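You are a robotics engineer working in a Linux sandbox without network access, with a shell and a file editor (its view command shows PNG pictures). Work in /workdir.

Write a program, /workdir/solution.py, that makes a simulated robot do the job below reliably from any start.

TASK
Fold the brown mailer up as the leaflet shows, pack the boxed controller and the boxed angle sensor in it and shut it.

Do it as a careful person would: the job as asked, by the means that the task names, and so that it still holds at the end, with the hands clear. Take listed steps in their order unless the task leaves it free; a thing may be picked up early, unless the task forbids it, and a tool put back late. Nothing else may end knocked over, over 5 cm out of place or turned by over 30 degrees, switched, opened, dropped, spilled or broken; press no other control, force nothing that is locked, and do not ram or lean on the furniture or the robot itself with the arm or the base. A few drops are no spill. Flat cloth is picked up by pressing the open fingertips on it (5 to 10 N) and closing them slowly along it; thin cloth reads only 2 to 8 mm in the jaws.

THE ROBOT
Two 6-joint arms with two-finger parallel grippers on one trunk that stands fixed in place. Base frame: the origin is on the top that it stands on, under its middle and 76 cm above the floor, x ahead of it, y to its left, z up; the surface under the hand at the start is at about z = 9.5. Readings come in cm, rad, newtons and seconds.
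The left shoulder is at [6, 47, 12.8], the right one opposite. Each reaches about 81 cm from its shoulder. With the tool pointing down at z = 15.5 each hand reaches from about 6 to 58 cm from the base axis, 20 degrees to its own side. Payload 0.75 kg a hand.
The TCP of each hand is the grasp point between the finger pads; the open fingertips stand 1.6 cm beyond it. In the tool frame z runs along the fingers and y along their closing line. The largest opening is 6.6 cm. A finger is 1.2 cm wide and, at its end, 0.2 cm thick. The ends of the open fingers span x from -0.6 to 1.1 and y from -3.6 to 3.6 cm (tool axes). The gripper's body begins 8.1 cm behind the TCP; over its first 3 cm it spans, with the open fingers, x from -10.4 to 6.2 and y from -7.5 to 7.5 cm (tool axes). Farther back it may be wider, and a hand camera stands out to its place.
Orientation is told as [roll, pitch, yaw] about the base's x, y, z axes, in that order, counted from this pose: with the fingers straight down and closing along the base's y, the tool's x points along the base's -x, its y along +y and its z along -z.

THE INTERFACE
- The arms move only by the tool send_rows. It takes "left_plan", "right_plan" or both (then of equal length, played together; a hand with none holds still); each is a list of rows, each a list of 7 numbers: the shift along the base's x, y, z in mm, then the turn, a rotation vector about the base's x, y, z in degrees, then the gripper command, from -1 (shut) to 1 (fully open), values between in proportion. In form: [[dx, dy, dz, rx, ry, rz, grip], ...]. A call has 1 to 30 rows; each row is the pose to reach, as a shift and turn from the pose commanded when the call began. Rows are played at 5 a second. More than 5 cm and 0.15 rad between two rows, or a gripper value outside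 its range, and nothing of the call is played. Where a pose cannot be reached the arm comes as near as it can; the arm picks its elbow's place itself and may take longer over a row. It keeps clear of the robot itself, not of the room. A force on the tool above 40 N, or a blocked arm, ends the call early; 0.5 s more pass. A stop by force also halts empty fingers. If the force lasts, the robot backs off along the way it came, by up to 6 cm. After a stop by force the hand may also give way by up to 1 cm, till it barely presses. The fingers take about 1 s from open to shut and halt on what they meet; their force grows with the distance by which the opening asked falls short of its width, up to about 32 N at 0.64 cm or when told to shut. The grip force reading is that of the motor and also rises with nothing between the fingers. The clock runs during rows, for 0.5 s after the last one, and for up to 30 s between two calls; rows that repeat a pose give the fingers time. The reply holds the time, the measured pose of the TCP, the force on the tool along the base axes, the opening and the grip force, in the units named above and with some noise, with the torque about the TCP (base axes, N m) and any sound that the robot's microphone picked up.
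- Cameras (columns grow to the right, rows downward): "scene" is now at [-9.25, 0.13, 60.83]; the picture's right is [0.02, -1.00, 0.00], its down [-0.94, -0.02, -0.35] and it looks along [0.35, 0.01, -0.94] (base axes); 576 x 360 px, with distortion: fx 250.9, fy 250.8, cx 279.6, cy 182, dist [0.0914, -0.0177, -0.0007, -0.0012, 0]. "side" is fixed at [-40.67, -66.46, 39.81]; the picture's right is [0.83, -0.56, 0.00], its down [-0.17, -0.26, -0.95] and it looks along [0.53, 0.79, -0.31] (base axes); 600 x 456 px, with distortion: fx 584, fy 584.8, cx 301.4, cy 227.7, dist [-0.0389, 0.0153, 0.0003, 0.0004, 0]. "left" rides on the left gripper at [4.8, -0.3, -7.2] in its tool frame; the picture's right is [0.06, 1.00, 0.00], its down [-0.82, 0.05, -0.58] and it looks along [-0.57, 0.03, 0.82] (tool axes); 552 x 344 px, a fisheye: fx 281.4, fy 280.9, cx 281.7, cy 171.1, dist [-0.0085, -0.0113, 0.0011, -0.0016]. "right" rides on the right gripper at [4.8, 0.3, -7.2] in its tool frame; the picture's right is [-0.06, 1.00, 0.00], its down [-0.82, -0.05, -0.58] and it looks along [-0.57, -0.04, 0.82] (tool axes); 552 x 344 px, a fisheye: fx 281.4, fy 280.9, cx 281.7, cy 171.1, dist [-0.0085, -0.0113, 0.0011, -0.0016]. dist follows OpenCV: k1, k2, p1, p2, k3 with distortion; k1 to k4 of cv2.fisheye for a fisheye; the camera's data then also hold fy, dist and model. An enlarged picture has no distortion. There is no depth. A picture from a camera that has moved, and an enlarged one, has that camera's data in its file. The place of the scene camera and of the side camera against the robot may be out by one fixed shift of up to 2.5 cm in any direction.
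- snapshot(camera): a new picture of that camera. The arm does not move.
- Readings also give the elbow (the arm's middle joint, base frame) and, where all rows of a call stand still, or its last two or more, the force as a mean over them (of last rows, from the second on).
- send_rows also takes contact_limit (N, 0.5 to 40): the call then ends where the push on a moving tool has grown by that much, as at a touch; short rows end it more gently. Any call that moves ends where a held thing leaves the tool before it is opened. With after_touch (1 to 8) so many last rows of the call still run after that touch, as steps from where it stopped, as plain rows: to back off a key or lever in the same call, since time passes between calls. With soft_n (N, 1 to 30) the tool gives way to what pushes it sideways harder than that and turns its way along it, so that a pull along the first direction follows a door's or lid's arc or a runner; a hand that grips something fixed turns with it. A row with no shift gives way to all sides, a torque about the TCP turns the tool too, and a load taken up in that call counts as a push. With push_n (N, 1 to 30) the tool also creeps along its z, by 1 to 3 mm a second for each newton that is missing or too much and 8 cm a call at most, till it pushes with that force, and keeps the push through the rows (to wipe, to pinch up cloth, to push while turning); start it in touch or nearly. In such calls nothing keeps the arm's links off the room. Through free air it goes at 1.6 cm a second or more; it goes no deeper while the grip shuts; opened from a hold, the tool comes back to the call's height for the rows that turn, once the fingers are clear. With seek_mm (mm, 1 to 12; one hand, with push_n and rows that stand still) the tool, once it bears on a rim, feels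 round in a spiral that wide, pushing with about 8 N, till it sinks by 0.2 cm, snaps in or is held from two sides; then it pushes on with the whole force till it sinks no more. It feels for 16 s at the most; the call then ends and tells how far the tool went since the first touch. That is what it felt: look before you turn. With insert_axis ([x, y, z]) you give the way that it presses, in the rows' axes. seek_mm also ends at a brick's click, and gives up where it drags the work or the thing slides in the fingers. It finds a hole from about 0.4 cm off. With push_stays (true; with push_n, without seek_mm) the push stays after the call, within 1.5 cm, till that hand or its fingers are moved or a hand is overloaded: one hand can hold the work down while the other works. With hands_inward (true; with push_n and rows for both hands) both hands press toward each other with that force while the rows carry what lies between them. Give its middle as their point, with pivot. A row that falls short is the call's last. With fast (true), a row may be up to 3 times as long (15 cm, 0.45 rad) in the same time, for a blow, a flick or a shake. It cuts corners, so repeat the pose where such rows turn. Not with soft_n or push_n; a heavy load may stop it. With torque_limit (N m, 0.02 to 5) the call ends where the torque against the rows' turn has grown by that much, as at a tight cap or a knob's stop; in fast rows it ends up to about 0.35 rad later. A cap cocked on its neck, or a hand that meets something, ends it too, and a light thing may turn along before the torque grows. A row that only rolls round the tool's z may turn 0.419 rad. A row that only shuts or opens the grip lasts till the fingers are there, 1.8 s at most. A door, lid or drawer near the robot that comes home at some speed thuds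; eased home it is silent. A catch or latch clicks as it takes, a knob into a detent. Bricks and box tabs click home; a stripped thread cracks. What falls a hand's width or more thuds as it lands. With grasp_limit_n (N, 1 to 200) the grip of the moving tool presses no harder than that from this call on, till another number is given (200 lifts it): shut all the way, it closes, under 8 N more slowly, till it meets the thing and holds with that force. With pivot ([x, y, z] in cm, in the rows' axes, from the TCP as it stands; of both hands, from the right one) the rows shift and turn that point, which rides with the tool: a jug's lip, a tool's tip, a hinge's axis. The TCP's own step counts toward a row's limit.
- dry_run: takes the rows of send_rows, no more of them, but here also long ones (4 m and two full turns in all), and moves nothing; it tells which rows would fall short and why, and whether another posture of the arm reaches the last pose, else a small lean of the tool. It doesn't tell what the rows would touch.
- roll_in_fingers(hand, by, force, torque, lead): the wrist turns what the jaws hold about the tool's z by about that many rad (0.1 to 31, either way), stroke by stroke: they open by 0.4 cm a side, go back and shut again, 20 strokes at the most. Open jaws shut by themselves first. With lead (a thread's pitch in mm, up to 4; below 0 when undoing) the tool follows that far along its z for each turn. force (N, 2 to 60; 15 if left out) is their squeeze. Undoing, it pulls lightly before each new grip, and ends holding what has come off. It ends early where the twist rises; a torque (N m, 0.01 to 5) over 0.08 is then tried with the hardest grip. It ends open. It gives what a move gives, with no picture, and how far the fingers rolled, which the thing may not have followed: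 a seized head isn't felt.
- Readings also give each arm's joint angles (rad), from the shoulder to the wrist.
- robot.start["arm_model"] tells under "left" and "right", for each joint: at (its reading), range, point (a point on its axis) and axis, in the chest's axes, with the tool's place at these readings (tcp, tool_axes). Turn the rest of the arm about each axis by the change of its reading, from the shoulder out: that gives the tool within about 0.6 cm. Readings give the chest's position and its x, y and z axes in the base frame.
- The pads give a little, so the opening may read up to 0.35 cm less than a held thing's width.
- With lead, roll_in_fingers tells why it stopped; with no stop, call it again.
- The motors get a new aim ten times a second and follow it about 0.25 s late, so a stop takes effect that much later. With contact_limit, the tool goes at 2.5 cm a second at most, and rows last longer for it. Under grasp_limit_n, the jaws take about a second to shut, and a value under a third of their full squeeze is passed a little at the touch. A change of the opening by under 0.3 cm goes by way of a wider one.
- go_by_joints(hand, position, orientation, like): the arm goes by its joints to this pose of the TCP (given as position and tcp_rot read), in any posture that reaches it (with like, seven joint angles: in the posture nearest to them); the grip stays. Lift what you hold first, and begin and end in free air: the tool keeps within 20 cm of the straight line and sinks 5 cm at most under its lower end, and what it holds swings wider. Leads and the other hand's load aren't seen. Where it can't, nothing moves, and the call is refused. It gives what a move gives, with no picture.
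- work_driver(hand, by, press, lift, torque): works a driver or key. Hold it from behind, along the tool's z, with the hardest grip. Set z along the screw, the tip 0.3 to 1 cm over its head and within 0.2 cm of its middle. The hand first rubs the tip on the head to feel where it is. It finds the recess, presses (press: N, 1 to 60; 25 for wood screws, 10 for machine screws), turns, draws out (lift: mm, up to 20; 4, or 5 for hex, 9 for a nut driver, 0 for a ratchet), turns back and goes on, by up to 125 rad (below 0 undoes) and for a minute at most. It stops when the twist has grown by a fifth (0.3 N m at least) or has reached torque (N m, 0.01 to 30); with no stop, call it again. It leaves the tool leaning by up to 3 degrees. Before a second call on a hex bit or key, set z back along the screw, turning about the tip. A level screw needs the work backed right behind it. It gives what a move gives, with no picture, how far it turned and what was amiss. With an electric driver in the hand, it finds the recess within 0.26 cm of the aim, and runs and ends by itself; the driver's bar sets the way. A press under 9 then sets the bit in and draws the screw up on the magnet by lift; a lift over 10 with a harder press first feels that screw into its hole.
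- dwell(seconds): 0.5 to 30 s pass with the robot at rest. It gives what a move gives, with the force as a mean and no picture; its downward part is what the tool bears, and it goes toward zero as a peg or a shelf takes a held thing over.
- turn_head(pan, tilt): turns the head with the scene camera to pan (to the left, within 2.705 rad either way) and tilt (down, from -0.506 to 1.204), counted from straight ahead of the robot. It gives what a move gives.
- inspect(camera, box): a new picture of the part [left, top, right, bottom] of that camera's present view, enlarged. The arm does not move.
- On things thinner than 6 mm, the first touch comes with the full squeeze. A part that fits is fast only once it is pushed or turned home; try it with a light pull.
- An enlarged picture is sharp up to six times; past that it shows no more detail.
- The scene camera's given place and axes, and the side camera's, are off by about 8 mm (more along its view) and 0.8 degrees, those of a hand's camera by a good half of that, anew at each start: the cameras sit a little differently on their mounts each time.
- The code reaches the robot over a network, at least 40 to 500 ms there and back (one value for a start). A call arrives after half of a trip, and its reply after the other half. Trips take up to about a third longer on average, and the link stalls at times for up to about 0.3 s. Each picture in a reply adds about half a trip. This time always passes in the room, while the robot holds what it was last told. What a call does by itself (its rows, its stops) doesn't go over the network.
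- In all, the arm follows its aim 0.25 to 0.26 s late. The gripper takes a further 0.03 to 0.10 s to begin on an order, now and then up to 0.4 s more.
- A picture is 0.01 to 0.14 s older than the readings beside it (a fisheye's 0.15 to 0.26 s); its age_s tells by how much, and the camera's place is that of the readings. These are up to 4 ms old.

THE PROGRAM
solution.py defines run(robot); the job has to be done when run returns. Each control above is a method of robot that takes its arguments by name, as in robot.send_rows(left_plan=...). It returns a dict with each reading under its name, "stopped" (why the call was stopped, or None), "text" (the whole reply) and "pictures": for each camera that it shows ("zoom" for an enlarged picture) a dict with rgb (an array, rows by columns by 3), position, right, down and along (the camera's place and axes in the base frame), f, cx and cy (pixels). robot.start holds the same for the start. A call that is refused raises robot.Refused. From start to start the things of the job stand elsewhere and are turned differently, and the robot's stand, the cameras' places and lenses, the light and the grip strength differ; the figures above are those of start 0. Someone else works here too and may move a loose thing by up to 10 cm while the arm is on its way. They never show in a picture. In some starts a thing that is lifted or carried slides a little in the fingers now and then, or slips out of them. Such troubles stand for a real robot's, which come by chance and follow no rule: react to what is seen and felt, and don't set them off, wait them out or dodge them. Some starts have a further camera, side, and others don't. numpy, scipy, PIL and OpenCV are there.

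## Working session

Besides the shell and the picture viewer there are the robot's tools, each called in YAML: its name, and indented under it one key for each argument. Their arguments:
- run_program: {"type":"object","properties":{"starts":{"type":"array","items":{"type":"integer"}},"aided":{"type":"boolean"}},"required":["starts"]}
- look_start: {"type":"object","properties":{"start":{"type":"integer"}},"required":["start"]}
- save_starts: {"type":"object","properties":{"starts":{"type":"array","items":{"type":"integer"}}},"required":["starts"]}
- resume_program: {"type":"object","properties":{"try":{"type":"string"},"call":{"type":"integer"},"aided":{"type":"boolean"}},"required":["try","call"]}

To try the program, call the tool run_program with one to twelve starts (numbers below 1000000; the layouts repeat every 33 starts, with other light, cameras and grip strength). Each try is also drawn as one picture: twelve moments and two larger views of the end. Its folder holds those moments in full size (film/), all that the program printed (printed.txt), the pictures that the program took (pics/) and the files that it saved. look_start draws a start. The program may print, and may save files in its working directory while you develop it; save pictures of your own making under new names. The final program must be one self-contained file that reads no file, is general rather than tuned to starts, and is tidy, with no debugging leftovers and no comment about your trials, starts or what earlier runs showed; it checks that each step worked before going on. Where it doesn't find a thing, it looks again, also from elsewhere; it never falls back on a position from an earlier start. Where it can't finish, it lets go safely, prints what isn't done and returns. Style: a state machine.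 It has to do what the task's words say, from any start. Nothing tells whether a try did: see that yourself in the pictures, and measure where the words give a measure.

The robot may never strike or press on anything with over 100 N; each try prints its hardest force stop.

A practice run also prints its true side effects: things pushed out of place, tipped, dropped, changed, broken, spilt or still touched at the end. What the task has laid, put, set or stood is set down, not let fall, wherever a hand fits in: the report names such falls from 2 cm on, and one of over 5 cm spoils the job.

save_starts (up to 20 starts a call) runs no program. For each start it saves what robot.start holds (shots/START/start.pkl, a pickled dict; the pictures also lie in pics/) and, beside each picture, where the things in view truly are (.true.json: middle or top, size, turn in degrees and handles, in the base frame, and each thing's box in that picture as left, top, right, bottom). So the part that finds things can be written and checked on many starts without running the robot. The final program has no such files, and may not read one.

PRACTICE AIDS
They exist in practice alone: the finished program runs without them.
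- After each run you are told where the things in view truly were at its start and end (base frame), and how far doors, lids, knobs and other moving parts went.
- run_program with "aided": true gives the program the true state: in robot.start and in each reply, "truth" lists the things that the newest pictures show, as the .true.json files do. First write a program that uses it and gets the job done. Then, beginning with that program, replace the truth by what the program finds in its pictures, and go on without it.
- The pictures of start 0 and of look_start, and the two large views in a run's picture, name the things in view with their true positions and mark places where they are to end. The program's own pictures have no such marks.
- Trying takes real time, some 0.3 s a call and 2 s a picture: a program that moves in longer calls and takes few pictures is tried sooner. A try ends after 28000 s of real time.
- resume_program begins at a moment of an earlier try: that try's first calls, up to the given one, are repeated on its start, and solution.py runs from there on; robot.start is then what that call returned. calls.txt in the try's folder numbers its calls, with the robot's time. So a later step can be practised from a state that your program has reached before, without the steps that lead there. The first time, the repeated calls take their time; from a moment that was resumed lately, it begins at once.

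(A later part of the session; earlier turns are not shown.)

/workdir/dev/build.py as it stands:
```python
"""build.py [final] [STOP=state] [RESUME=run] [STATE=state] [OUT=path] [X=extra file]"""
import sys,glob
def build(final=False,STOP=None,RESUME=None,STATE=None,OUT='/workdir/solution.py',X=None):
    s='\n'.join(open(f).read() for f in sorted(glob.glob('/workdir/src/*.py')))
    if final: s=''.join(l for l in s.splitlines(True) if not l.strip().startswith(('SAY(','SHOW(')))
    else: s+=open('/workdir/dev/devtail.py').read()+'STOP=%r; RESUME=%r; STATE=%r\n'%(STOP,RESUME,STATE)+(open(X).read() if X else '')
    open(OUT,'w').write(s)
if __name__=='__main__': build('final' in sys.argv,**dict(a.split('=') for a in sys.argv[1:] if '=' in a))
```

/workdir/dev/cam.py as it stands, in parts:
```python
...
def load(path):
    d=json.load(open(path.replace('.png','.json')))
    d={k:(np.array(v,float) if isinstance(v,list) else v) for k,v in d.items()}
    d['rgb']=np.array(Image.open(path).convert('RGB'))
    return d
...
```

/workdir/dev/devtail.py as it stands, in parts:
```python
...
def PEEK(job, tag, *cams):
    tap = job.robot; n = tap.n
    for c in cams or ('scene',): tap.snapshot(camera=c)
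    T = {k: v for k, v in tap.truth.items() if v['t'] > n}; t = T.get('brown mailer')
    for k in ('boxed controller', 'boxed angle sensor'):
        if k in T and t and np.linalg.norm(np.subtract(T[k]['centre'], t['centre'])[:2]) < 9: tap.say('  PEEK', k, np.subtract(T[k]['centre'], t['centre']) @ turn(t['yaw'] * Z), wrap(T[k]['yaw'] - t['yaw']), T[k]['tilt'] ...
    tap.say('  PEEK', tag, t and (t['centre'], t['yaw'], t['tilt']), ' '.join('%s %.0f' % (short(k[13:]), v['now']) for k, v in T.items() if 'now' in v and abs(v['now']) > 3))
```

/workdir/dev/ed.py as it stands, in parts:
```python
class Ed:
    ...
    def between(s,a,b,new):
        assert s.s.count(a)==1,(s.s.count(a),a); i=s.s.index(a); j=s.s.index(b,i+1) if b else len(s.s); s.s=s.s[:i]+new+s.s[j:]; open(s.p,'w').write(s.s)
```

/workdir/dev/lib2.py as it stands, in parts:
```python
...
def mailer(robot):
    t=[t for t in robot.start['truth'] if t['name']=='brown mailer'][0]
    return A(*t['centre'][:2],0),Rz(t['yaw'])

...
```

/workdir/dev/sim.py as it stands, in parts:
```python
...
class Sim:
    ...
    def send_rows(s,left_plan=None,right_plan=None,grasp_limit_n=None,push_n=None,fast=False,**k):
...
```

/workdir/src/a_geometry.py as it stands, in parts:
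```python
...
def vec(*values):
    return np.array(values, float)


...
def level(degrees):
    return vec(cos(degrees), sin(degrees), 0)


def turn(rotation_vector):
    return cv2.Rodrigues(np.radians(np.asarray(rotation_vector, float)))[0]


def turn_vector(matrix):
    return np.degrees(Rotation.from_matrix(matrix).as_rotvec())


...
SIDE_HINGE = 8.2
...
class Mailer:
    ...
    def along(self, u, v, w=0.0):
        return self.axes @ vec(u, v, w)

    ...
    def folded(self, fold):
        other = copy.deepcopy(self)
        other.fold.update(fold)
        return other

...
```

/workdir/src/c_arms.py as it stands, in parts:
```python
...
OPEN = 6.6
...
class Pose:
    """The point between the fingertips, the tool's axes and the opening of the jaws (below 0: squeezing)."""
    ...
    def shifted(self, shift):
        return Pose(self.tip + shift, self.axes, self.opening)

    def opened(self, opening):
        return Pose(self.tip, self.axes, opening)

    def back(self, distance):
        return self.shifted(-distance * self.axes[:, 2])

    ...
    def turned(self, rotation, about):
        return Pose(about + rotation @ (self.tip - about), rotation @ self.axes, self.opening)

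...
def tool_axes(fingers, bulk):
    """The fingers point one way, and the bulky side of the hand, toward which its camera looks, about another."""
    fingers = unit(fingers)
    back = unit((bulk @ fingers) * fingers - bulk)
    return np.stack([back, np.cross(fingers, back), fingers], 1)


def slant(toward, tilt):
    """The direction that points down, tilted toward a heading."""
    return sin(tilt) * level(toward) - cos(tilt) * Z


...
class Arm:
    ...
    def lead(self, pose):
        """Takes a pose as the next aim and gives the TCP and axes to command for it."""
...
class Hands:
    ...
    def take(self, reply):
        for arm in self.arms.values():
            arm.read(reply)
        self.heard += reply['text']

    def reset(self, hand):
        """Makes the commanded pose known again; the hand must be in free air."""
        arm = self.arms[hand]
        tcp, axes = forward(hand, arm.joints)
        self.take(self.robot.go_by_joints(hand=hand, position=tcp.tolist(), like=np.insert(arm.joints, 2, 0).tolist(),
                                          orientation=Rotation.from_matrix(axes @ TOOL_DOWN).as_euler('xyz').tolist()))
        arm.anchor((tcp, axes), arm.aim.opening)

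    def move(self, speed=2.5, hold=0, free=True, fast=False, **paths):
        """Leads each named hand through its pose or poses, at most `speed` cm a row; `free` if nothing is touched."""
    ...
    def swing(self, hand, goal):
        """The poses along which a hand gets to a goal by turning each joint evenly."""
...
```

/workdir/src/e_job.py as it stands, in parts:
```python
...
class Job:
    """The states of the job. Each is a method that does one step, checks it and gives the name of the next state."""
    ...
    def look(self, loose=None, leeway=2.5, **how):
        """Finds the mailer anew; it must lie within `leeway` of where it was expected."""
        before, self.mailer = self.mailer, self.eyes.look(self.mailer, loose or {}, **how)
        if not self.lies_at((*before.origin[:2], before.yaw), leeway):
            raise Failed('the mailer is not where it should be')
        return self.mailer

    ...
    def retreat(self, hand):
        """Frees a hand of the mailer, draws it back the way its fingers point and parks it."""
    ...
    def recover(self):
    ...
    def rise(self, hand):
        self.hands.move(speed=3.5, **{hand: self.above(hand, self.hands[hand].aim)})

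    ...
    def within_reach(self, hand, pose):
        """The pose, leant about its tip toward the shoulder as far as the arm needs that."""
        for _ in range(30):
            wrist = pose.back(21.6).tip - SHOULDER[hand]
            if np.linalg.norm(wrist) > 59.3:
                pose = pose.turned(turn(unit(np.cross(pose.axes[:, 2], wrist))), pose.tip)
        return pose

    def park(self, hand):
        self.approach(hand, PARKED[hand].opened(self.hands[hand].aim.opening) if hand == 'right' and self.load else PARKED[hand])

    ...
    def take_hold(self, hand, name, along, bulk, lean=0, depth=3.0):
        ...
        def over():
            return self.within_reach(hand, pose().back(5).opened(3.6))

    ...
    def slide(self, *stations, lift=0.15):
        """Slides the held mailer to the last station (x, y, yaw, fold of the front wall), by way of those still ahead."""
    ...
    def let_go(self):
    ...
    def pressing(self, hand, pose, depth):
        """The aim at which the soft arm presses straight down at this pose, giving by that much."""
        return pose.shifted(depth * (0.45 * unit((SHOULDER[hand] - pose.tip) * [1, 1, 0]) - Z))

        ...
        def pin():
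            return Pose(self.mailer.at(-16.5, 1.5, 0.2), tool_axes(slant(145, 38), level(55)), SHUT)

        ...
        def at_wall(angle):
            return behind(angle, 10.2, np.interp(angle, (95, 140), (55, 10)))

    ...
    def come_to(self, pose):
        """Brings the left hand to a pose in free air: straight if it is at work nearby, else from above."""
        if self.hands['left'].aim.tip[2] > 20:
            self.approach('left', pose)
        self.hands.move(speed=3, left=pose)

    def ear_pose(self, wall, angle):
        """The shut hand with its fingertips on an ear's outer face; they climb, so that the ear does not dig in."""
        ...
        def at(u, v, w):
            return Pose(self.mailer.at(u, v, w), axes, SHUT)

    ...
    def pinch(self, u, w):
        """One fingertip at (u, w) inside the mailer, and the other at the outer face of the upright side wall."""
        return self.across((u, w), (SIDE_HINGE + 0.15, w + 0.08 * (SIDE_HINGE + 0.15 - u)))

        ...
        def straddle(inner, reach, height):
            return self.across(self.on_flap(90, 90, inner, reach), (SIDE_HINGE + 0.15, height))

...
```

```bash
cd /workdir && cat > /tmp/x1.py <<'EOF'
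def exp(self):
    wall='front'; name='right front ear'; away=self.mailer.along(4.5,0,2.5); rest=self.mailer.fold[name]
    start = self.ear_pose(wall, rest - 35)
    self.come_to(start.shifted(away))
    self.hands.move(speed=3, left=start)
    SHOW('start','left'); PEEK(self,'start','scene','left')
    sweep = np.linspace(rest - 15, 163, 13)
    for i in range(0,13,2):
        self.hands.move(speed=0.8, free=False, left=[self.ear_pose(wall, a) for a in sweep[i:i+2]])
        SHOW('sw %.0f'%sweep[i:i+2][-1]); PEEK(self,'sw','scene','left')
    return 'done'
Job.exp=exp
EOF
python3 dev/build.py RESUME=068_start9@166 STATE=exp X=/tmp/x1.py; cat dev/mont.py | head -30; cat dev/film.py
```

```text
import sys,glob
from PIL import Image, ImageDraw
def mont(files,cols,out,w=None):
    ims=[Image.open(f).convert('RGB') for f in files]
    if w: ims=[m.resize((w,int(m.size[1]*w/m.size[0])),Image.LANCZOS) for m in ims]
    W=max(m.size[0] for m in ims);H=max(m.size[1] for m in ims)
    M=Image.new('RGB',(W*cols,H*((len(ims)+cols-1)//cols)))
    for i,m in enumerate(ims):
        ImageDraw.Draw(m).text((3,3),files[i].split('/')[-1],fill=(255,0,0))
        M.paste(m,((i%cols)*W,(i//cols)*H))
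    M.save(out)
if __name__=='__main__':
    mont(sys.argv[3:],int(sys.argv[1]),'/tmp/m.png',int(sys.argv[2]) or None)
import sys,glob
from PIL import Image
fs=sorted(glob.glob('/workdir/runs/%s/film/*'%sys.argv[1])); fs=[fs[int(i)] for i in sys.argv[2:]]
w=min(560,1200//len(fs)); ims=[Image.open(f) for f in fs]; h=int(w*ims[0].size[1]/ims[0].size[0])
im=Image.new('RGB',(len(fs)*w,h))
for i,x in enumerate(ims): im.paste(x.resize((w,h)),(w*i,0))
im.save('/tmp/m.png'); print([f.split('/')[-1] for f in fs])
```

resume_program:
  try: "068_start9"
  call: 166
  aided: true

```text
start 9: the program ran to its end; ended at 394 s after 27 calls; force stops 1, the hardest at 43 N; side effects: mailer right front ear is still touched; mailer left side is still touched; mailer left inner is still touched; picture: runs/069_start9/film.png
truly, at the start (base frame, cm): brown mailer middle [3.3, 15.7, 0.1], turned -115.0 degrees; boxed controller middle [17.9, -17.1, 1.4], turned -106.0 degrees; brown mailer inside top [3.7, 15.5, 0.3], turned -115.0 degrees; boxed angle sensor middle [9.5, -14.8, 1.4], turned -106.0 degrees; red battery lead middle [34.3, -5.0, 12.0]; red crocodile clip middle [40.9, -7.8, 20.3], turned -85.0 degrees; lead battery middle [44.3, -8.1, 14.9], turned -85.0 degrees; mailer leaflet middle [50.1, 33.6, 13.3], turned -88.0 degrees; brown mailer tuck flap middle [24.5, 5.8, 0.1], turned to -0.0 degrees (shut 90.0, open 0.0); red motor switch middle [28.8, -21.0, 11.8], turned to 12.0 degrees (shut -12.0, open 12.0); black switch box middle [28.8, -21.0, 10.5], turned -90.0 degrees; black battery lead middle [40.1, -22.7, 13.5]; brown mailer lid middle [17.7, 8.9, 0.1], turned to -0.0 degrees (shut 90.0, open 0.0); grey usb cable middle [49.0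, -1.1, 4.1]; brown mailer right lid wing middle [13.7, 0.3, 0.1], turned to 0.0 degrees (shut 90.0, open 0.0); grey usb plug middle [47.6, -19.5, 11.7], turned 75.0 degrees
truly, at the end (base frame, cm): brown mailer middle [9.7, 11.0, 0.7], turned 153.0 degrees; boxed controller middle [17.9, -17.1, 1.4], turned -106.0 degrees; brown mailer inside top [9.5, 10.7, 0.8], turned 153.0 degrees; boxed angle sensor middle [9.5, -14.8, 1.4], turned -106.0 degrees; brown mailer right front ear middle [6.3, 17.3, 3.9], turned to 155.7 degrees (shut 90.0, open 0.0); brown mailer left front ear middle [18.1, 9.8, 3.6], turned to 89.4 degrees (shut 90.0, open 0.0); brown mailer left wall top middle [16.8, 7.2, 6.8], turned to 92.0 degrees (shut 90.0, open 0.0); brown mailer left inner wall middle [16.5, 7.4, 3.7], turned to 88.4 degrees (shut 90.0, open 0.0); brown mailer left outer wall middle [17.0, 7.2, 3.7], turned to 89.6 degrees (shut 90.0, open 0.0); brown mailer left back ear middle [15.4, 4.6, 3.6], turned to 89.4 degrees (shut 90.0, open 0.0); brown mailer front wall middle [12.0, 15.4, 3.9], turned to 87.9 degrees (shut 90.0, open 0.0); brown mailer right outer wall middle [-0.4, 16.2, 0.9], turned to 0.0 degrees (shut 90.0, open 0.0); brown mailer right wall top middle [-3.4, 17.8, 1.0], turned to 0.0 degrees (shut 90.0, open 0.0); brown mailer right back ear middle [-1.8, 10.1, 3.6], turned to -23.4 degrees (shut 90.0, open 0.0); brown mailer back wall middle [7.3, 6.3, 3.7], turned to 84.1 degrees (shut 90.0, open 0.0); brown mailer left lid wing middle [15.5, 1.1, 11.3], turned to 1.3 degrees (shut 90.0, open 0.0)
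truly, parts that move: brown mailer tuck flap turns from 90 (shut) to 0 (open) degrees: -0 at the start, -0 to 3.8 on the way, 0.6 at the end; red motor switch turns from -12 (shut) to 12 (open) degrees: 12 at the start, 12 to 12 on the way, 12 at the end; brown mailer lid turns from 90 (shut) to 0 (open) degrees: -0 at the start, -2.1 to 9.7 on the way, -0.1 at the end; brown mailer right lid wing turns from 90 (shut) to 0 (open) degrees: 0 at the start, 0 to 0.8 on the way, 0.4 at the end; brown mailer right back ear turns from 90 (shut) to 0 (open) degrees: 0 at the start, -57.6 to 0.8 on the way, -23.4 at the end; brown mailer back wall turns from 90 (shut) to 0 (open) degrees: -0 at the start, -0.1 to 159.9 on the way, 84.1 at the end; brown mailer left inner wall turns from 90 (shut) to 0 (open) degrees: -0 at the start, -0 to 109.8 on the way, 88.4 at the end; brown mailer left wall top turns from 90 (shut) to 0 (open) degrees: -0 at the start, -0.5 to 93.3 on the way, 92 at the end
```

```bash
cd /workdir && cut -c1-200 runs/069_start9/log.txt; ls runs/069_start9/pics | grep png | tr '\n' ' '
```

```text
370 #0 TEXT ['2.63 times; it has an f, cx and cy of its own']
370 #166 resumed 364.4 exp
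364 #166 STATE exp
372 #170   start l tip [ 4.43 21.93  1.31] err [-0.15  0.45  0.31] rot [0.55 0.62 0.26] F [-1.3  0.5  1.5] w 0.0
372 #172   PEEK start ([9.6, 11.1, 0.5], 153.0, 2) LFE 89 LWT 92 LIW 89 LOW 90 LBE 89 FW 88 BW 84 RFE 4
374 #173   sw 0 l tip [ 3.09 20.47  1.12] err [0.01 0.1  0.12] rot [ 0.25  0.39 -0.27] F [2.  2.1 0.8] w 0.0
374 #173   sw 0 r tip [17.68  8.61  3.53] err [-0.35  0.41  1.65] rot [ 0.44  1.9  -0.05] F [ 0.9  5.1 -0.6] w 0.87
374 #175   PEEK sw ([9.4, 10.5, 0.5], 157.0, 1) LFE 89 LWT 92 LIW 89 LOW 90 LBE 89 FW 88 BW 84 RFE 7
377 #176   sw 30 l tip [ 2.69 19.01  1.12] err [0.18 0.14 0.04] rot [0.22 0.45 0.04] F [0.5 2.6 2.2] w 0.0
377 #176   sw 30 r tip [17.72  8.62  3.58] err [-0.31  0.42  1.7 ] rot [ 0.44  1.9  -0.05] F [ 1.4  4.8 -1.6] w 0.87
377 #178   PEEK sw ([9.4, 10.2, 0.5], 159.0, 1) LFE 89 LWT 92 LIW 89 LOW 90 LBE 89 FW 88 BW 84 RFE 18
379 #179   sw 59 l tip [ 2.91 17.56  1.25] err [ 0.16  0.26 -0.06] rot [0.38 0.39 0.05] F [1.8 4.3 1.4] w 0.0
379 #179   sw 59 r tip [17.85  8.51  3.46] err [-0.18  0.31  1.58] rot [0.35 1.76 0.69] F [ 3.3  7.1 -0.8] w 0.82
379 #181   PEEK sw ([9.4, 9.9, 0.5], 160.0, 1) LFE 89 LWT 92 LIW 88 LOW 90 LBE 89 FW 88 RFE 36 RBE -23
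381 #182   sw 89 l tip [ 3.89 16.29  1.45] err [ 0.15  0.25 -0.1 ] rot [ 0.32  0.46 -0.01] F [0.4 2.6 0.5] w 0.0
381 #182   sw 89 r tip [17.93  8.48  3.45] err [-0.1   0.27  1.57] rot [0.3  1.66 0.75] F [ 3.3  7.2 -0.4] w 0.78
381 #184   PEEK sw ([9.6, 10.6, 0.6], 155.0, 1) LFE 89 LWT 92 LIW 88 LOW 90 LBE 89 FW 88 RFE 94 RBE -23
384 #185   sw 119 l tip [ 5.27 15.52  1.75] err [ 0.04  0.08 -0.04] rot [ 0.19  0.44 -0.17] F [0.3 2.9 0.6] w 0.0
384 #185   sw 119 r tip [17.92  8.52  3.47] err [-0.11  0.32  1.59] rot [0.46 1.7  0.07] F [ 2.1  7.1 -0.2] w 0.71
384 #187   PEEK sw ([9.7, 10.8, 0.6], 154.0, 2) LFE 89 LWT 92 LIW 88 LOW 90 LBE 89 FW 88 BW 84 RFE 120 RBE -23
386 #188   sw 148 l tip [ 7.04 15.76  1.6 ] err [ 0.23  0.11 -0.2 ] rot [ 0.41  0.15 -0.26] F [-2.3 -2.4 -2. ] w 0.0
386 #188   sw 148 r tip [17.91  8.54  3.49] err [-0.13  0.34  1.62] rot [ 0.62  1.74 -0.22] F [1.9 6.7 0.3] w 0.71
386 #190   PEEK sw ([9.7, 11.0, 0.7], 153.0, 2) LFE 89 LWT 92 LIW 88 LOW 90 LBE 89 FW 88 BW 84 RFE 145 RBE -23
387 #191   sw 163 l tip [ 7.7  16.17  1.54] err [ 0.2   0.12 -0.26] rot [ 0.39  0.13 -0.33] F [-2.4 -2.9 -1.5] w 0.0
387 #191   sw 163 r tip [17.9   8.53  3.54] err [-0.14  0.33  1.67] rot [ 0.62  1.74 -0.22] F [ 1.9  6.6 -0.7] w 0.71
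387 #193   PEEK sw ([9.7, 11.0, 0.7], 153.0, 2) LFE 89 LWT 92 LIW 88 LOW 90 LBE 89 FW 88 BW 84 RFE 156 RBE -23
387 #193 END done cpu 44
203_zoom.png 209_scene.png 210_left.png 212_scene.png 213_left.png 215_scene.png 216_left.png 218_scene.png 219_left.png 221_scene.png 222_left.png 224_scene.png 225_left.png 227_scene.png 228_left.png 230_scene.png 231_left.png 
```

```bash
cd /workdir && cat > /tmp/dr.py <<'EOF'
import pickle,sys,numpy as np
np.set_printoptions(precision=0,suppress=True,linewidth=200)
for s in (0,4,9,13):
    S=pickle.load(open(f'runs/068_start{s}/state.pkl','rb'))
    print('==',s)
    for t,v in S.items():
        if t>420: break
        if v[0] in ('bring_to_edge','turn_to_back','fold_back','turn_to_side','hold_for_side','raise_side','check_side') or v[0]=='fold_ear' and p=='hold_for_side':
            print('%4.0f %-15s'%(t,v[0]),*[1000*v[3][h]['d']['drift'] for h in('left','right')])
        p=v[0]
EOF
python3 /tmp/dr.py
```

```text
== 0
  52 bring_to_edge   [ 4. -1.  2.  2. -2.  4.] [ 0.  1.  1.  1. -3. -0.]
  96 turn_to_back    [ 1. -2.  2.  3. -3.  0.] [ 0.  1.  1.  1. -3. -0.]
 117 fold_back       [-1. -1.  2.  1. -4. -1.] [ 0.  1.  1.  1. -3. -0.]
 164 turn_to_side    [ 1.  0.  0.  4. -3.  0.] [-2.  0.  3. -1. -4. -0.]
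 197 hold_for_side   [-1. -2.  2.  1. -4. -0.] [-2.  0.  3. -1. -4. -0.]
 210 fold_ear        [-1. -2.  2.  1. -4. -0.] [-2. -5.  3.  3.  1. -4.]
 243 raise_side      [ 2. -0. -3.  5. -3.  1.] [-2. -5.  3.  3.  1. -4.]
 314 turn_to_side    [-0.  1. -2.  3. -3. -2.] [ -1.  -8. -18.   6.   7.  -3.]
 349 hold_for_side   [-1.  2. -6.  1.  0. -2.] [ -1.  -8. -18.   6.   7.  -3.]
 362 fold_ear        [-1.  2. -6.  1.  0. -2.] [ -6.  23. -68.  13.  44.  -7.]
 396 raise_side      [ 7. -7. -1.  5.  5. -1.] [ -6.  23. -68.  13.  44.  -7.]
== 4
  50 bring_to_edge   [-3. -1.  4.  3. -5. -2.] [-3.  1.  3. -2. -3.  1.]
  69 bring_to_edge   [-3. -2.  3.  3. -2. -0.] [-3.  1.  3. -2. -3.  1.]
 109 turn_to_back    [-1. -4.  4.  7. -3. -2.] [-3.  1.  3. -2. -3.  1.]
 129 fold_back       [-2. -3.  0.  5. -1.  1.] [-3.  1.  3. -2. -3.  1.]
 175 turn_to_side    [ 0. -2.  3.  3. -6.  1.] [-2.  3. -1. -2. -5.  1.]
 207 hold_for_side   [-1.  0.  1.  2. -2. -1.] [-2.  3. -1. -2. -5.  1.]
 219 fold_ear        [-1.  0.  1.  2. -2. -1.] [-3. -1.  1.  2. -3. -2.]
 250 raise_side      [-0.  0. -1.  4. -5. -1.] [-3. -1.  1.  2. -3. -2.]
 319 turn_to_side    [ 0.  3.  1.  5. -8. -2.] [-7.  0.  3.  2. -5. -8.]
 349 hold_for_side   [ 3. -3.  2. -0.  1.  5.] [-7.  0.  3.  2. -5. -8.]
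 361 fold_ear        [ 3. -3.  2. -0.  1.  5.] [ -2. -10.  20.   2. -13.  -2.]
 392 raise_side      [ 3. -8.  9.  5. -5. -1.] [ -2. -10.  20.   2. -13.  -2.]
== 9
  53 bring_to_edge   [ 2. -2.  4.  1. -3.  4.] [-1. -0.  0.  3. -0. -5.]
  98 turn_to_back    [ 1. -2.  3.  4. -4.  2.] [-1. -0.  0.  3. -0. -5.]
 119 fold_back       [ 2. -1.  3.  1. -4.  2.] [-1. -0.  0.  3. -0. -5.]
 167 turn_to_side    [ 1. -0.  2.  5. -7. -1.] [-2. -4.  6. -1. -4. -2.]
 198 hold_for_side   [-0. -3.  2. -0. -5. -1.] [-2. -4.  6. -1. -4. -2.]
 211 fold_ear        [-0. -3.  2. -0. -5. -1.] [-1. -1.  2.  2. -2. -3.]
 244 raise_side      [ 2. -0.  0.  7. -5.  2.] [-1. -1.  2.  2. -2. -3.]
 316 turn_to_side    [-0.  1.  2.  5. -4. -2.] [-3. -2.  2.  2. -1. -5.]
 347 hold_for_side   [ 0. -4.  5.  2. -6. -1.] [-3. -2.  2.  2. -1. -5.]
 364 fold_ear        [ 0. -4.  5.  2. -6. -1.] [-1. -1.  0.  3. -1. -3.]
 397 raise_side      [ 4. -5.  2.  8. -2. -0.] [-1. -1.  0.  3. -1. -3.]
== 13
  51 bring_to_edge   [ 2. -2.  3.  3. -4.  3.] [ 1. -2.  4.  0. -3. -0.]
  96 turn_to_back    [ 1. -4.  3.  4. -2.  0.] [ 1. -2.  4.  0. -3. -0.]
 117 fold_back       [ 1. -2.  3.  1. -3.  1.] [ 1. -2.  4.  0. -3. -0.]
 191 turn_to_side    [ 1. -2. -0.  0. -3.  0.] [-1. -3. -1.  0. -4. -1.]
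 221 hold_for_side   [ 0. -1.  2.  0. -4.  1.] [-1. -3. -1.  0. -4. -1.]
 233 fold_ear        [ 0. -1.  2.  0. -4.  1.] [-1. -2. -2.  2.  1. -0.]
 281 raise_side      [ 7. -3. -2. 10. -2.  2.] [-1. -2. -2.  2.  1. -0.]
 352 turn_to_side    [ 2. -0. -6.  6. -2. -1.] [ -2.  -3. -30.   4.  10.  -1.]
 383 hold_for_side   [  1.   0. -11.   5.   5.   1.] [ -2.  -3. -30.   4.  10.  -1.]
 399 fold_ear        [  1.   0. -11.   5.   5.   1.] [ -7.  19. -67.  18.  46.  -7.]
```

```bash
cd /workdir && for s in 0 13; do echo == $s; awk '/STATE hold_for_side/{c++} c>=2{n++; if(n>9)print; if(n>30) exit}' runs/068_start$s/log.txt | cut -c1-230 | sed 's/LFE.*LIW [0-9/]*//'; done
```

```text
== 0
379 #178 STATE fold_ear
393 #181   ear l tip [4.4  9.   1.63] err [ 0.23 -0.16 -0.18] rot [-0.08  0.08  0.41] F [1.2 4.1 0.8] w 0.0
396 #184   look 199 0.75 at [10.46 10.15  0.1 ] yaw 152.1 err [ 0.16 -0.35 -0.5 ] 0.1 tilt 2 FW 88/89 BW 84  RFE 82/64 RBE 82/85 ROW 5/-2
396 #186   look 134 0.53 at [ 8.61 11.17  0.1 ] yaw 151.8 err [-1.69  0.67 -0.5 ] -0.2 tilt 2 FW 88/89 BW 88  RFE 82/64 RBE 82/85
396 #186 STATE fold_ear
396 #186 STATE raise_side
418 #193   up l tip [ 7.07 11.35 13.3 ] err [-0.12 -0.07  0.13] rot [-0.38  0.65  0.03] F [0.5 1.6 1.8] w 6.58
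418 #193   up r tip [17.92  7.86  2.02] err [-0.15  0.11  1.06] rot [1.13 0.51 0.15] F [-0.7 -4.7  2.2] w 0.71
420 #196   look 217 0.58 at [10.06 10.38  0.1 ] yaw 152.4 err [-0.04 -0.32 -0.3 ] 0.4 tilt 2 FW 83/84 BW 86/86  RFE 82 RBE 82 ROW 31 RWT 0/41
420 #198   look 224 0.60 at [10.03 10.4   0.1 ] yaw 152.4 err [-0.07 -0.3  -0.2 ] 0.4 tilt 2 FW 83/84 BW 86/86  RFE 82 RBE 82 ROW 31 RWT 0/41
420 #198 FAILED raise_side the mailer is not to be made out in the pictures
420 #198 STATE recover
446 #210   look 262 0.92 at [10.06 10.    0.1 ] yaw 152.4 err [-0.04 -0.3  -0.  ] 0.4 tilt 0 FW 83/84 BW 86  RFE 82 RBE 82 ROW 11 RIW 37
446 #210 STATE turn_to_side
446 #210 STATE hold_for_side
454 #213   look 260 0.92 at [10.08  9.99  0.1 ] yaw 152.3 err [-0.02 -0.31 -0.  ] 0.3 tilt 0 FW 83/84 BW 86/86  RFE 82 RBE 82 ROW 10 RIW 37
460 #216   hold r tip [17.82  7.87  2.95] err [-0.24 -0.19 -0.4 ] rot [-0.62 -0.07  0.21] F [-2.1 -7.1  0.1] w 0.71
462 #218   bear r tip [18.22  8.2   2.79] err [0.1  0.24 0.94] rot [ 0.91 -0.37 -0.02] F [ 2.2 10.   5.9] w 0.71
462 #219   look 222 0.91 at [10.38 10.49  0.1 ] yaw 152.0 err [-0.02 -0.31 -0.  ] 0.0 tilt 0 FW 83/84 BW 86/86  RFE 82/68 RBE 82/85 ROW 10 RIW 37
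462 #219 STATE fold_ear
462 #219 STATE raise_side
481 #228   up l tip [ 6.96 11.83 13.19] err [-0.15  0.06  0.01] rot [-0.36  0.46  0.12] F [0.6 0.5 1.1] w 6.6
== 13
416 #207 STATE fold_ear
430 #210   ear l tip [4.27 9.04 1.68] err [ 0.16  0.07 -0.11] rot [-0.11  0.33  0.59] F [1.1 2.5 1.5] w 0.0
434 #213   look 207 0.77 at [10.24 10.14  0.1 ] yaw 152.2 err [-0.56  0.24 -0.5 ] 0.2 tilt 1 FW 85/86 BW 85  RFE 82/59 RBE 82/83 ROW 4/1
434 #215   look 82 0.38 at [ 5.09 12.98  0.1 ] yaw 150.3 err [-5.71  3.08 -0.6 ] -1.7 tilt 1 FW 85/86 BW 81  RFE 82/59 RBE 82/83
434 #215 STATE fold_ear
434 #215 STATE raise_side
456 #222   up l tip [ 6.8  11.25 13.22] err [-0.17 -0.16  0.04] rot [-0.2   0.81 -0.03] F [-1.   0.5  0.9] w 6.59
456 #222   up r tip [17.88  7.62  1.65] err [-0.17 -0.02  0.87] rot [0.94 0.4  0.27] F [-1.6 -4.6  1.3] w 0.73
458 #225   look 215 0.61 at [10.6   9.97  0.09] yaw 152.6 err [-0.2  -0.03 -0.11] 0.6 tilt 1 FW 83/84 BW 85/85  RFE 82 RBE 82 ROW 16 RWT 0/31
458 #227   look 140 0.43 at [ 7.92 11.35  0.1 ] yaw 153.1 err [-2.88  1.35 -0.1 ] 1.1 tilt 0 FW 83/84 BW 90/85  RFE 82 RBE 82 ROW 36 RWT 0/31
458 #227 FAILED raise_side the mailer is not to be made out in the pictures
458 #227 STATE recover
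483 #239   look 261 0.94 at [10.19  9.99  0.1 ] yaw 152.7 err [-0.71  0.19 -0.  ] 0.7 tilt 0 FW 83 BW 85  RFE 82 RBE 82 ROW 6 RIW 29
483 #239 STATE turn_to_side
483 #239 STATE hold_for_side
491 #242   look 258 0.92 at [10.21  9.99  0.1 ] yaw 152.6 err [-0.69  0.19 -0.  ] 0.6 tilt 0 FW 83/84 BW 86/85  RFE 82 RBE 82 ROW 6 RIW 29
497 #245   hold r tip [18.05  7.93  2.97] err [-0.15 -0.18 -0.38] rot [-0.47 -0.2   0.16] F [-1.  -7.2 -0.1] w 0.75
499 #247   bear r tip [18.2   8.35  2.94] err [-0.01  0.38  1.07] rot [ 1.36 -0.5  -0.01] F [ 3.5 10.6  5.6] w 0.75
499 #248   look 229 0.94 at [10.23 10.4   0.1 ] yaw 152.1 err [-0.67  0.2  -0.  ] 0.1 tilt 0 FW 83/84 BW 86/85  RFE 82/61 RBE 82/83 ROW 6 RIW 29
499 #248 STATE fold_ear
499 #248 STATE raise_side
518 #257   up l tip [ 6.9  11.57 13.34] err [-0.06 -0.1   0.17] rot [-0.65  0.38  0.23] F [-1.2 -0.2  3.2] w 6.59
```

```bash
cd /workdir && cat > /tmp/e1.py <<'EOF'
import sys; sys.path.insert(0,'dev')
from ed import Ed
e=Ed('src/c_arms.py')
e('''        return self.command


class Hands:''','''        return self.command

    def plan(self, poses):
        """The rows of one call that lead through these poses."""
        origin, start_axes = self.command
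        return [[*(10 * (tcp - origin)).tolist(), *turn_vector(axes @ start_axes.T).tolist(),
                 float(np.clip(2 * pose.opening / OPEN - 1, -1, 1))] for pose in poses for tcp, axes in [self.lead(pose)]]

    def learn(self, before):
        """Takes up part of the error with which the joints that moved came to rest in free air."""
        if self.aim_joints[2] > STRETCHED:
            error = np.clip(self.joints - self.aim_joints, -0.015, 0.015) * (abs(self.joints - before) > 0.004)
            self.drift = np.clip(self.drift + 0.35 * error, -0.012, 0.012)


class Hands:''')
e('TOOL_ON_WRIST = ','STRETCHED = 0.8\nTOOL_ON_WRIST = ')
e('''            trial = copy.deepcopy(self.arms[hand])
            for pose in poses:
                trial.lead(pose)
''','''            copy.copy(self.arms[hand]).plan(poses)
''')
e.between('        plans, before = {}','        self.take(reply)\n        if any','''        before = {hand: self.arms[hand].joints for hand in rows}
        plans = {hand + '_plan': self.arms[hand].plan(poses) for hand, poses in rows.items()}
        steps = np.concatenate([np.diff(np.array(plan)[:, :6], axis=0, prepend=0) for plan in plans.values()])
        fast = fast or np.linalg.norm(steps[:, :3], axis=1).max() > 49 or np.linalg.norm(steps[:, 3:], axis=1).max() > 8.4
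        reply = self.robot.send_rows(**plans, fast=bool(fast))
''')
e('''                arm = self.arms[hand]
                arm.drift += 0.35 * (arm.joints - arm.aim_joints) * (abs(arm.joints - before[hand]) > 0.004)
''','''                self.arms[hand].learn(before[hand])
''')
e('''    def travel(self''','''    def reaches(self, hand, goal):
        """Whether the robot itself finds that a hand can go to this pose."""
        rows = copy.copy(self.arms[hand]).plan(self.swing(hand, goal))
        reply = self.robot.dry_run(**{hand + '_plan': rows[::-1][::len(rows) // 30 + 1][::-1]})
        SAY('  dry', reply['text'])
        return shortfall(reply) < 0.3

    def travel(self''')
e('''        if any(float(gap) > 1 for gap in re.findall(r'short by ([\\d.]+) cm', reply['text'])):''','''        if shortfall(reply) > 1:''')
e('''class Arm:''','''def shortfall(reply):
    return max(map(float, re.findall(r'short by ([\\d.]+) cm', reply['text'])), default=0)


class Arm:''')
EOF
cat dev/ed.py; python3 /tmp/e1.py; sed -n '/def play/,/def swing/p' src/c_arms.py; grep -h "short by" runs/068_start10/log.txt | head -2 | cut -c1-500
```

```text
class Ed:
    def __init__(s,p='/workdir/src/e_job.py'): s.p=p; s.s=open(p).read()
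    def __call__(s,a,b):
        assert s.s.count(a)==1,(s.s.count(a),a); s.s=s.s.replace(a,b); open(s.p,'w').write(s.s)
    def between(s,a,b,new):
        assert s.s.count(a)==1,(s.s.count(a),a); i=s.s.index(a); j=s.s.index(b,i+1) if b else len(s.s); s.s=s.s[:i]+new+s.s[j:]; open(s.p,'w').write(s.s)
    def play(self, rows, free, fast):
        """Sends one call's rows and tells how many were played; card slipping past idle fingers only interrupts them."""
        before = {hand: self.arms[hand].joints for hand in rows}
        plans = {hand + '_plan': self.arms[hand].plan(poses) for hand, poses in rows.items()}
        steps = np.concatenate([np.diff(np.array(plan)[:, :6], axis=0, prepend=0) for plan in plans.values()])
        fast = fast or np.linalg.norm(steps[:, :3], axis=1).max() > 49 or np.linalg.norm(steps[:, 3:], axis=1).max() > 8.4
        reply = self.robot.send_rows(**plans, fast=bool(fast))
        self.take(reply)
        if shortfall(reply) > 1:
            raise Failed('an arm fell short of its aim')
        if not reply['stopped']:
            for hand in rows if free else ():
                self.arms[hand].learn(before[hand])
            return 30
        for hand, arm in self.arms.items():
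            arm.anchor(forward(hand, arm.joints), arm.aim.opening)
        slipped = re.search(r'row (\d+) \((\w+) hand\): the held thing left', reply['stopped'])
        if not slipped or slipped[2] == self.holder:
            raise Failed(f'the move was stopped: {reply["stopped"]}')
        return int(slipped[1]) - 1

    def swing(self, hand, goal):
509 #244 TEXT ["right hand out of reach, approached as far as the arm can: row 6 (row 6: the arm would meet the robot's body; short by 1.9 cm and 0.0 rad)"]
535 #260 TEXT ["right hand out of reach, approached as far as the arm can: row 6 (row 6: the arm would meet the robot's body; short by 1.0 cm and 0.0 rad)"]
```

```bash
cd /workdir && cat > /tmp/e2.py <<'EOF'
import sys; sys.path.insert(0,'dev')
from ed import Ed
e=Ed('src/e_job.py')
e.between('    def retreat(self, hand):','    def recover(self):','''    def retreat(self, hand):
        """Frees a hand of the mailer, draws it clear and parks it."""
        arm = self.hands[hand]
        with contextlib.suppress(Failed):
            if self.hold and self.hold[0] == hand:
                self.let_go()
            elif arm.aim.tip[2] < 20:
                pose = self.within_reach(hand, arm.pose.opened(arm.aim.opening))
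                if 0.07 < arm.width < 1.2 or (arm.width > arm.aim.opening + 0.3 and not (hand == 'right' and self.load)):
                    pose = pose.opened(min(OPEN, arm.width + 1.5))
                clear = pose.shifted(6 * Z) if hand == 'right' and pose.tip[2] < 2.5 else pose.back(5)
                self.hands.move(speed=1.5, free=False, **{hand: [pose, self.within_reach(hand, clear)]})
        with contextlib.suppress(Failed):
            self.rise(hand)
        self.hands.reset(hand)
        self.park(hand)

''')
e('''        self.look()
        self.hands.move(**{hand: over()})
        self.hands.move(speed=1.5, **{hand: pose().opened(3.6)})
''','''        self.look()
        self.mailer.fold['front wall'] = max(52, self.mailer.fold['front wall'])
        self.hands.move(speed=1.5, hold=1, **{hand: [over(), pose().opened(3.6)]})
''')
e("self.look({'front wall': 9, 'back wall': 4, 'lid': 4, 'tuck flap': 4})","self.look({'front wall': 12, 'back wall': 4, 'lid': 4, 'tuck flap': 4})")
e("self.mailer.at(-16.5, 1.5, 0.2), tool_axes(slant(145, 38), level(55))","self.mailer.at(-16.5, 2.5, 0.2), tool_axes(slant(138, 38), level(48))")
e("self.hands.move(free=False, right=pin().back(4))","self.hands.move(free=False, right=pin().shifted(4 * Z))")
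e('''        self.hands.move(speed=1.5, free=False, left=[at_wall(angle) for angle in np.r_[156:84:-8]]''','''        self.mailer = self.mailer.folded({'back wall': 91, 'lid': 0, 'tuck flap': 0, 'left back ear': -27, 'right back ear': -27})
        self.hands.move(speed=1.5, free=False, left=[at_wall(angle) for angle in np.r_[156:84:-8]]''')
e('''        self.rise('left')
        self.mailer = self.mailer.folded({'back wall': 91, 'lid': 0, 'tuck flap': 0, 'left back ear': -27, 'right back ear': -27})
''','''        self.rise('left')
''')
e('''        path = [straddle(25, 19, 3), straddle(40, 19.6, 2.4), straddle(55, 20, 1.7)]
        path += [self.pinch(*point) for point in ((5.2, 1.4), (5.8, 1.5), (6.3, 1.9), (6.8, 2.4), (7.3, 2.8))]
        self.hands.heard = ''
        self.hands.move(speed=1, free=False, left=path)
''','''        self.hands.heard = ''
        self.hands.move(speed=1, free=False, left=[straddle(25, 19, 3), straddle(40, 19.6, 2.4), straddle(55, 20, 1.7)])
        self.hands.move(speed=1, free=False, left=[self.pinch(*point) for point in ((5.2, 1.4), (5.8, 1.5), (6.3, 1.9), (6.8, 2.4), (7.3, 2.8))])
''')
EOF
python3 /tmp/e2.py
cat > /tmp/x1.py <<'EOF'
def exp(self):
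    R=self.hands['right']; R.drift=np.clip(R.drift,-0.005,0.005)
    for depth,roll,bear,rad in [(3,0,1.1,3.1),(3,3,1.1,3.1),(4,0,1.1,3.1),(4,3,1.1,3.1),(4,5,1.4,3.1)]:
        SAY('VARIANT',depth,roll,bear)
        self.take_hold('right', 'left outer wall', -2, -1, 0, depth)
        self.slide((10.5, 10.6, 152))
        p=self.pressing('right', R.aim, bear).turned(turn(self.mailer.along(0,roll)), self.mailer.at(-SIDE_HINGE,0,6.25-depth))
        self.hands.move(speed=0.5, free=False, right=p)
        SHOW('bear','right'); self.look({'front wall': 5})
        wall='front'; away=self.mailer.along(4.5,0,2.5)
        start = self.ear_pose(wall, - 35)
        self.come_to(start.shifted(away))
        self.hands.move(speed=3, left=start)
        self.hands.move(speed=0.8, free=False, left=[self.ear_pose(wall, a) for a in (-15,0,15,30,45)])
        SHOW('sw'); PEEK(self,'sw','scene','left')
        self.hands.move(speed=0.8, free=False, left=[self.ear_pose(wall, a) for a in (30,15,0,-15,-35)]+[start.shifted(away)])
        self.let_go(); self.look()
    self.park('left')
    for p in (Pose(vec(12,-31,1.5),tool_axes(-Z,-Y),OPEN),Pose(vec(12,-31,1.5),tool_axes(-Z,X),OPEN),Pose(vec(8,-36,1.5),tool_axes(-Z,X),OPEN)):
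        try: SAY(self.hands.reaches('right',p))
        except Exception as x: SAY('exc',x)
    return 'done'
Job.exp=exp
EOF
python3 dev/build.py RESUME=068_start9@157 STATE=exp X=/tmp/x1.py; sed -n 155,159p runs/068_start9/calls.txt
```

```text
155 343.1 s send_rows
156 347.2 s send_rows
157 347.4 s inspect
158 348.8 s send_rows
159 351.3 s send_rows
```

resume_program:
  try: "068_start9"
  call: 157
  aided: true

```text
start 9: the program ran to its end; ended at 511 s after 92 calls; force stops 1, the hardest at 43 N; side effects: none; picture: runs/070_start9/film.png
truly, at the start (base frame, cm): brown mailer middle [3.3, 15.7, 0.1], turned -115.0 degrees; boxed controller middle [17.9, -17.1, 1.4], turned -106.0 degrees; brown mailer inside top [3.7, 15.5, 0.3], turned -115.0 degrees; boxed angle sensor middle [9.5, -14.8, 1.4], turned -106.0 degrees; red battery lead middle [34.3, -5.0, 12.0]; red crocodile clip middle [40.9, -7.8, 20.3], turned -85.0 degrees; lead battery middle [44.3, -8.1, 14.9], turned -85.0 degrees; mailer leaflet middle [50.1, 33.6, 13.3], turned -88.0 degrees; brown mailer tuck flap middle [24.5, 5.8, 0.1], turned to -0.0 degrees (shut 90.0, open 0.0); red motor switch middle [28.8, -21.0, 11.8], turned to 12.0 degrees (shut -12.0, open 12.0); black switch box middle [28.8, -21.0, 10.5], turned -90.0 degrees; black battery lead middle [40.1, -22.7, 13.5]; brown mailer lid middle [17.7, 8.9, 0.1], turned to -0.0 degrees (shut 90.0, open 0.0); grey usb cable middle [49.0, -1.1, 4.1]; brown mailer right lid wing middle [13.7, 0.3, 0.1], turned to 0.0 degrees (shut 90.0, open 0.0); grey usb plug middle [47.6, -19.5, 11.7], turned 75.0 degrees
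truly, at the end (base frame, cm): brown mailer middle [9.1, 11.0, 0.1], turned 153.0 degrees; boxed controller middle [17.9, -17.1, 1.4], turned -106.0 degrees; brown mailer inside top [9.0, 10.6, 0.3], turned 153.0 degrees; boxed angle sensor middle [9.5, -14.8, 1.4], turned -106.0 degrees; brown mailer left lid wing middle [14.8, 1.1, 11.0], turned to 1.1 degrees (shut 90.0, open 0.0); brown mailer left wall top middle [16.2, 7.4, 6.4], turned to 86.4 degrees (shut 90.0, open 0.0); brown mailer tuck flap middle [5.9, 4.5, 18.5], turned to 0.6 degrees (shut 90.0, open 0.0); brown mailer lid middle [6.3, 5.4, 11.0], turned to -0.4 degrees (shut 90.0, open 0.0); brown mailer left inner wall middle [15.9, 7.6, 3.4], turned to 92.9 degrees (shut 90.0, open 0.0); brown mailer left outer wall middle [16.5, 7.3, 3.3], turned to 89.5 degrees (shut 90.0, open 0.0); brown mailer left back ear middle [14.8, 4.6, 3.3], turned to 89.3 degrees (shut 90.0, open 0.0); brown mailer left front ear middle [17.5, 10.0, 3.2], turned to 89.4 degrees (shut 90.0, open 0.0); brown mailer back wall middle [6.8, 6.3, 3.2], turned to 82.8 degrees (shut 90.0, open 0.0); brown mailer front wall middle [11.4, 15.5, 3.2], turned to 87.7 degrees (shut 90.0, open 0.0); brown mailer right lid wing middle [-2.2, 9.7, 11.0], turned to 0.4 degrees (shut 90.0, open 0.0); red battery lead middle [34.3, -5.0, 12.0]
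truly, parts that move: brown mailer tuck flap turns from 90 (shut) to 0 (open) degrees: -0 at the start, -0 to 3.8 on the way, 0.6 at the end; red motor switch turns from -12 (shut) to 12 (open) degrees: 12 at the start, 12 to 12 on the way, 12 at the end; brown mailer lid turns from 90 (shut) to 0 (open) degrees: -0 at the start, -2.1 to 9.7 on the way, -0.4 at the end; brown mailer right lid wing turns from 90 (shut) to 0 (open) degrees: 0 at the start, 0 to 0.8 on the way, 0.4 at the end; brown mailer right back ear turns from 90 (shut) to 0 (open) degrees: 0 at the start, -57.6 to 0.8 on the way, -23.4 at the end; brown mailer back wall turns from 90 (shut) to 0 (open) degrees: -0 at the start, -0.1 to 159.9 on the way, 82.8 at the end; brown mailer left inner wall turns from 90 (shut) to 0 (open) degrees: -0 at the start, -0 to 109.8 on the way, 92.9 at the end; brown mailer left wall top turns from 90 (shut) to 0 (open) degrees: -0 at the start, -0.5 to 93.3 on the way, 86.4 at the end
```

```bash
cd /workdir && cut -c1-330 runs/070_start9/log.txt | sed 's/LFE.*LIW [0-9/]*//'
```

```text
354 #0 TEXT ['2.63 times; it has an f, cx and cy of its own']
354 #157 resumed 347.2 exp
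347 #157 STATE exp
347 #157 VARIANT 3 0 1.1
351 #160   look 256 0.95 at [11.42 10.55  0.1 ] yaw 152.9 err [ 0.52 -0.05  0.  ] -1.1 tilt 0 FW 87/88 BW 85/84  RBE -23
356 #162   hold r tip [18.93  9.11  4.38] err [-0.44  0.39  1.03] rot [-0.13  1.51 -0.08] F [1.1 3.2 6.5] w 0.76
359 #164   bear r tip [17.38  9.02  4.55] err [-0.51  0.46  1.27] rot [ 0.1   1.68 -0.27] F [ 1.7 10.   0.1] w 0.76
359 #165   look 232 0.95 at [ 9.36 10.96  0.1 ] yaw 151.6 err [ 0.56  0.06 -0.4 ] -1.4 tilt 2 FW 86/88 BW 86/84  RBE -23/-23
370 #170   sw l tip [ 1.67 18.63  1.58] err [0.05 0.14 0.37] rot [-0.27  0.86  0.68] F [0.8 4.3 1.3] w 0.02
370 #170   sw r tip [17.29  8.96  4.63] err [-0.6   0.4   1.36] rot [0.21 1.69 0.59] F [ 2.6  7.4 -0.2] w 0.77
370 #172   PEEK sw ([8.6, 10.5, 0.7], 155.0, 2) FW 88 RFE 35 LWT 92 LIW 89 LOW 90 LBE 89 LFE 89 RBE -23
380 #176   look 241 0.90 at [ 9.41 11.14  0.1 ] yaw 153.0 err [ 0.61 -0.06 -0.  ] -1.0 tilt 0 FW 87 BW 84  RFE 0/15 RBE -23
380 #176 VARIANT 3 3 1.1
382 #179   look 240 0.90 at [ 9.43 11.13  0.1 ] yaw 153.0 err [ 0.63 -0.07 -0.  ] -1.0 tilt 0 FW 87 BW 84  RFE 0/15 RBE -23/-23
393 #181   hold r tip [16.9   9.76  4.35] err [-0.48  0.43  1.  ] rot [0.12 1.58 0.  ] F [1.9 5.1 4.4] w 0.82
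396 #183   bear r tip [17.53  9.33  5.59] err [-0.31  0.72  2.39] rot [ 1.55  1.18 -0.33] F [1.9 7.8 2.4] w 0.72
396 #184   look 215 0.89 at [ 9.63 11.13  0.1 ] yaw 151.1 err [ 0.63 -0.07 -0.  ] -0.9 tilt 0 FW 87/88 BW 84/84  RFE 0/15 RBE -23
402 #187   sw l tip [ 1.79 18.69  1.75] err [-0.17 -0.04  0.55] rot [-0.3   0.99  0.1 ] F [1.1 2.9 0.8] w 0.02
402 #187   sw r tip [17.46  9.29  5.57] err [-0.39  0.68  2.37] rot [1.39 1.15 0.12] F [1.3 2.1 0.6] w 0.73
402 #189   PEEK sw ([8.9, 10.9, 0.1], 153.0, 0) FW 88 RFE 46 LWT 92 LIW 89 LOW 90 LBE 89 LFE 89 RBE -23
411 #193   look 242 0.90 at [ 9.98 10.73  0.1 ] yaw 152.6 err [ 0.58 -0.07  0.  ] -0.4 tilt 0 FW 87 BW 84  RFE 0/21 RBE -23
411 #193 VARIANT 4 0 1.1
414 #196   look 241 0.89 at [ 9.97 10.75  0.1 ] yaw 152.6 err [ 0.57 -0.05  0.  ] -0.4 tilt 0 FW 87 BW 84  RFE 0/21 RBE -23
424 #198   hold r tip [17.31  9.17  3.17] err [-0.59  0.29  0.83] rot [-0.25  1.82 -0.32] F [-1.1 -2.5  2.7] w 0.8
426 #200   bear r tip [17.37  8.89  3.33] err [-0.35  0.42  1.25] rot [ 0.17  1.61 -0.32] F [ 1.7 10.1  0.1] w 0.8
426 #201   look 210 0.87 at [ 9.57 11.04  0.1 ] yaw 151.0 err [ 0.57  0.04 -0.3 ] -1.0 tilt 1 FW 86/88 BW 84/83  RFE 0/21 RBE -23
432 #204   sw l tip [ 1.84 18.56  1.77] err [-0.07 -0.1   0.56] rot [-0.47  1.04  0.24] F [1.4 1.9 1.3] w 0.02
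432 #204   sw r tip [17.37  8.77  3.31] err [-0.35  0.3   1.23] rot [ 0.17  1.61 -0.15] F [ 2.5  4.4 -0.8] w 0.83
432 #206   PEEK sw ([8.9, 10.4, 0.4], 156.0, 1) FW 88 RFE 32 LWT 90 LIW 91 LOW 90 LBE 89 LFE 89 RBE -23
445 #210   look 242 0.90 at [10.03 11.05  0.1 ] yaw 151.9 err [ 0.63 -0.05 -0.  ] -1.1 tilt 0 FW 87 BW 84  RFE 0/21 RBE -23
445 #210 VARIANT 4 3 1.1
448 #213   look 238 0.89 at [10.04 11.06  0.1 ] yaw 151.9 err [ 0.64 -0.04 -0.  ] -1.1 tilt 0 FW 87 BW 84  RFE 0/21 RBE -23/-23
454 #215   hold r tip [17.63  9.37  2.89] err [-0.32  0.27  0.54] rot [-0.26  1.64 -0.17] F [2.3 5.  4.4] w 0.74
457 #217   bear r tip [17.63  8.89  3.25] err [-0.39  0.46  1.49] rot [0.45 1.47 0.01] F [2.6 8.5 1. ] w 0.74
457 #218   look 210 0.89 at [ 9.86 10.74  0.1 ] yaw 152.1 err [ 0.66 -0.06 -0.2 ] -0.9 tilt 1 FW 87/88 BW 84/83  RFE 0/21 RBE -23
462 #221   sw l tip [ 1.91 18.16  1.69] err [-0.14 -0.05  0.49] rot [-0.37  0.88 -0.17] F [0.8 3.7 0.8] w 0.02
462 #221   sw r tip [17.64  8.87  3.35] err [-0.38  0.44  1.59] rot [0.47 1.27 0.24] F [0.9 6.2 0.5] w 0.73
462 #223   PEEK sw ([9.2, 10.7, 0.4], 153.0, 1) FW 88 RFE 50 LWT 89 LIW 91 LOW 90 LBE 89 LFE 89 RBE -23
472 #227   look 233 0.88 at [ 9.93 10.75  0.1 ] yaw 152.5 err [ 0.63 -0.05  0.  ] -0.5 tilt 0 FW 87 BW 84  RFE 0/24 RBE -23/-23
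472 #227 VARIANT 4 5 1.4
474 #230   look 231 0.88 at [ 9.92 10.75  0.1 ] yaw 152.5 err [ 0.62 -0.05  0.  ] -0.5 tilt 0 FW 87 BW 84  RFE 0/24 RBE -23/-23
480 #232   hold r tip [17.39  9.21  3.68] err [-0.47  0.32  1.33] rot [ 0.28  1.6  -0.18] F [-1.1 -7.   0.3] w 0.73
483 #234   bear r tip [17.43  9.    3.71] err [-0.4   0.63  1.49] rot [ 0.85  1.61 -0.1 ] F [ 2.5 10.4  2.2] w 0.73
483 #235   look 208 0.87 at [ 9.64 10.92  0.1 ] yaw 151.3 err [ 0.54 -0.08  0.  ] -0.7 tilt 0 FW 87/88 BW 84/83  RFE 0/24 RBE -23
488 #238   sw l tip [ 1.7  18.35  1.73] err [-0.24 -0.14  0.53] rot [-0.44  1.08  0.05] F [0.8 2.9 0.4] w 0.02
488 #238   sw r tip [17.4   8.94  3.77] err [-0.43  0.58  1.55] rot [0.87 1.54 0.02] F [2.  6.3 0.1] w 0.73
488 #240   PEEK sw ([9.0, 10.9, 0.2], 152.0, 0) FW 88 RFE 50 LWT 88 LIW 92 LOW 90 LBE 90 LFE 90 RBE -23
498 #244   look 238 0.88 at [ 9.75 10.94  0.1 ] yaw 152.2 err [ 0.65 -0.06  0.  ] -0.8 tilt 0 FW 87 BW 84  RFE 0/25 RBE -23/-23
504 #247   dry every row is in reach
504 #247 True
504 #248   dry every row is in reach
504 #248 True
504 #249   dry right hand would fall short: row 11 (row 11: the arm would meet the robot's body; short by 3.5 cm and 0.07 rad; no clear posture reaches the last pose from here)
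504 #249 False
504 #249 END done cpu 201
```

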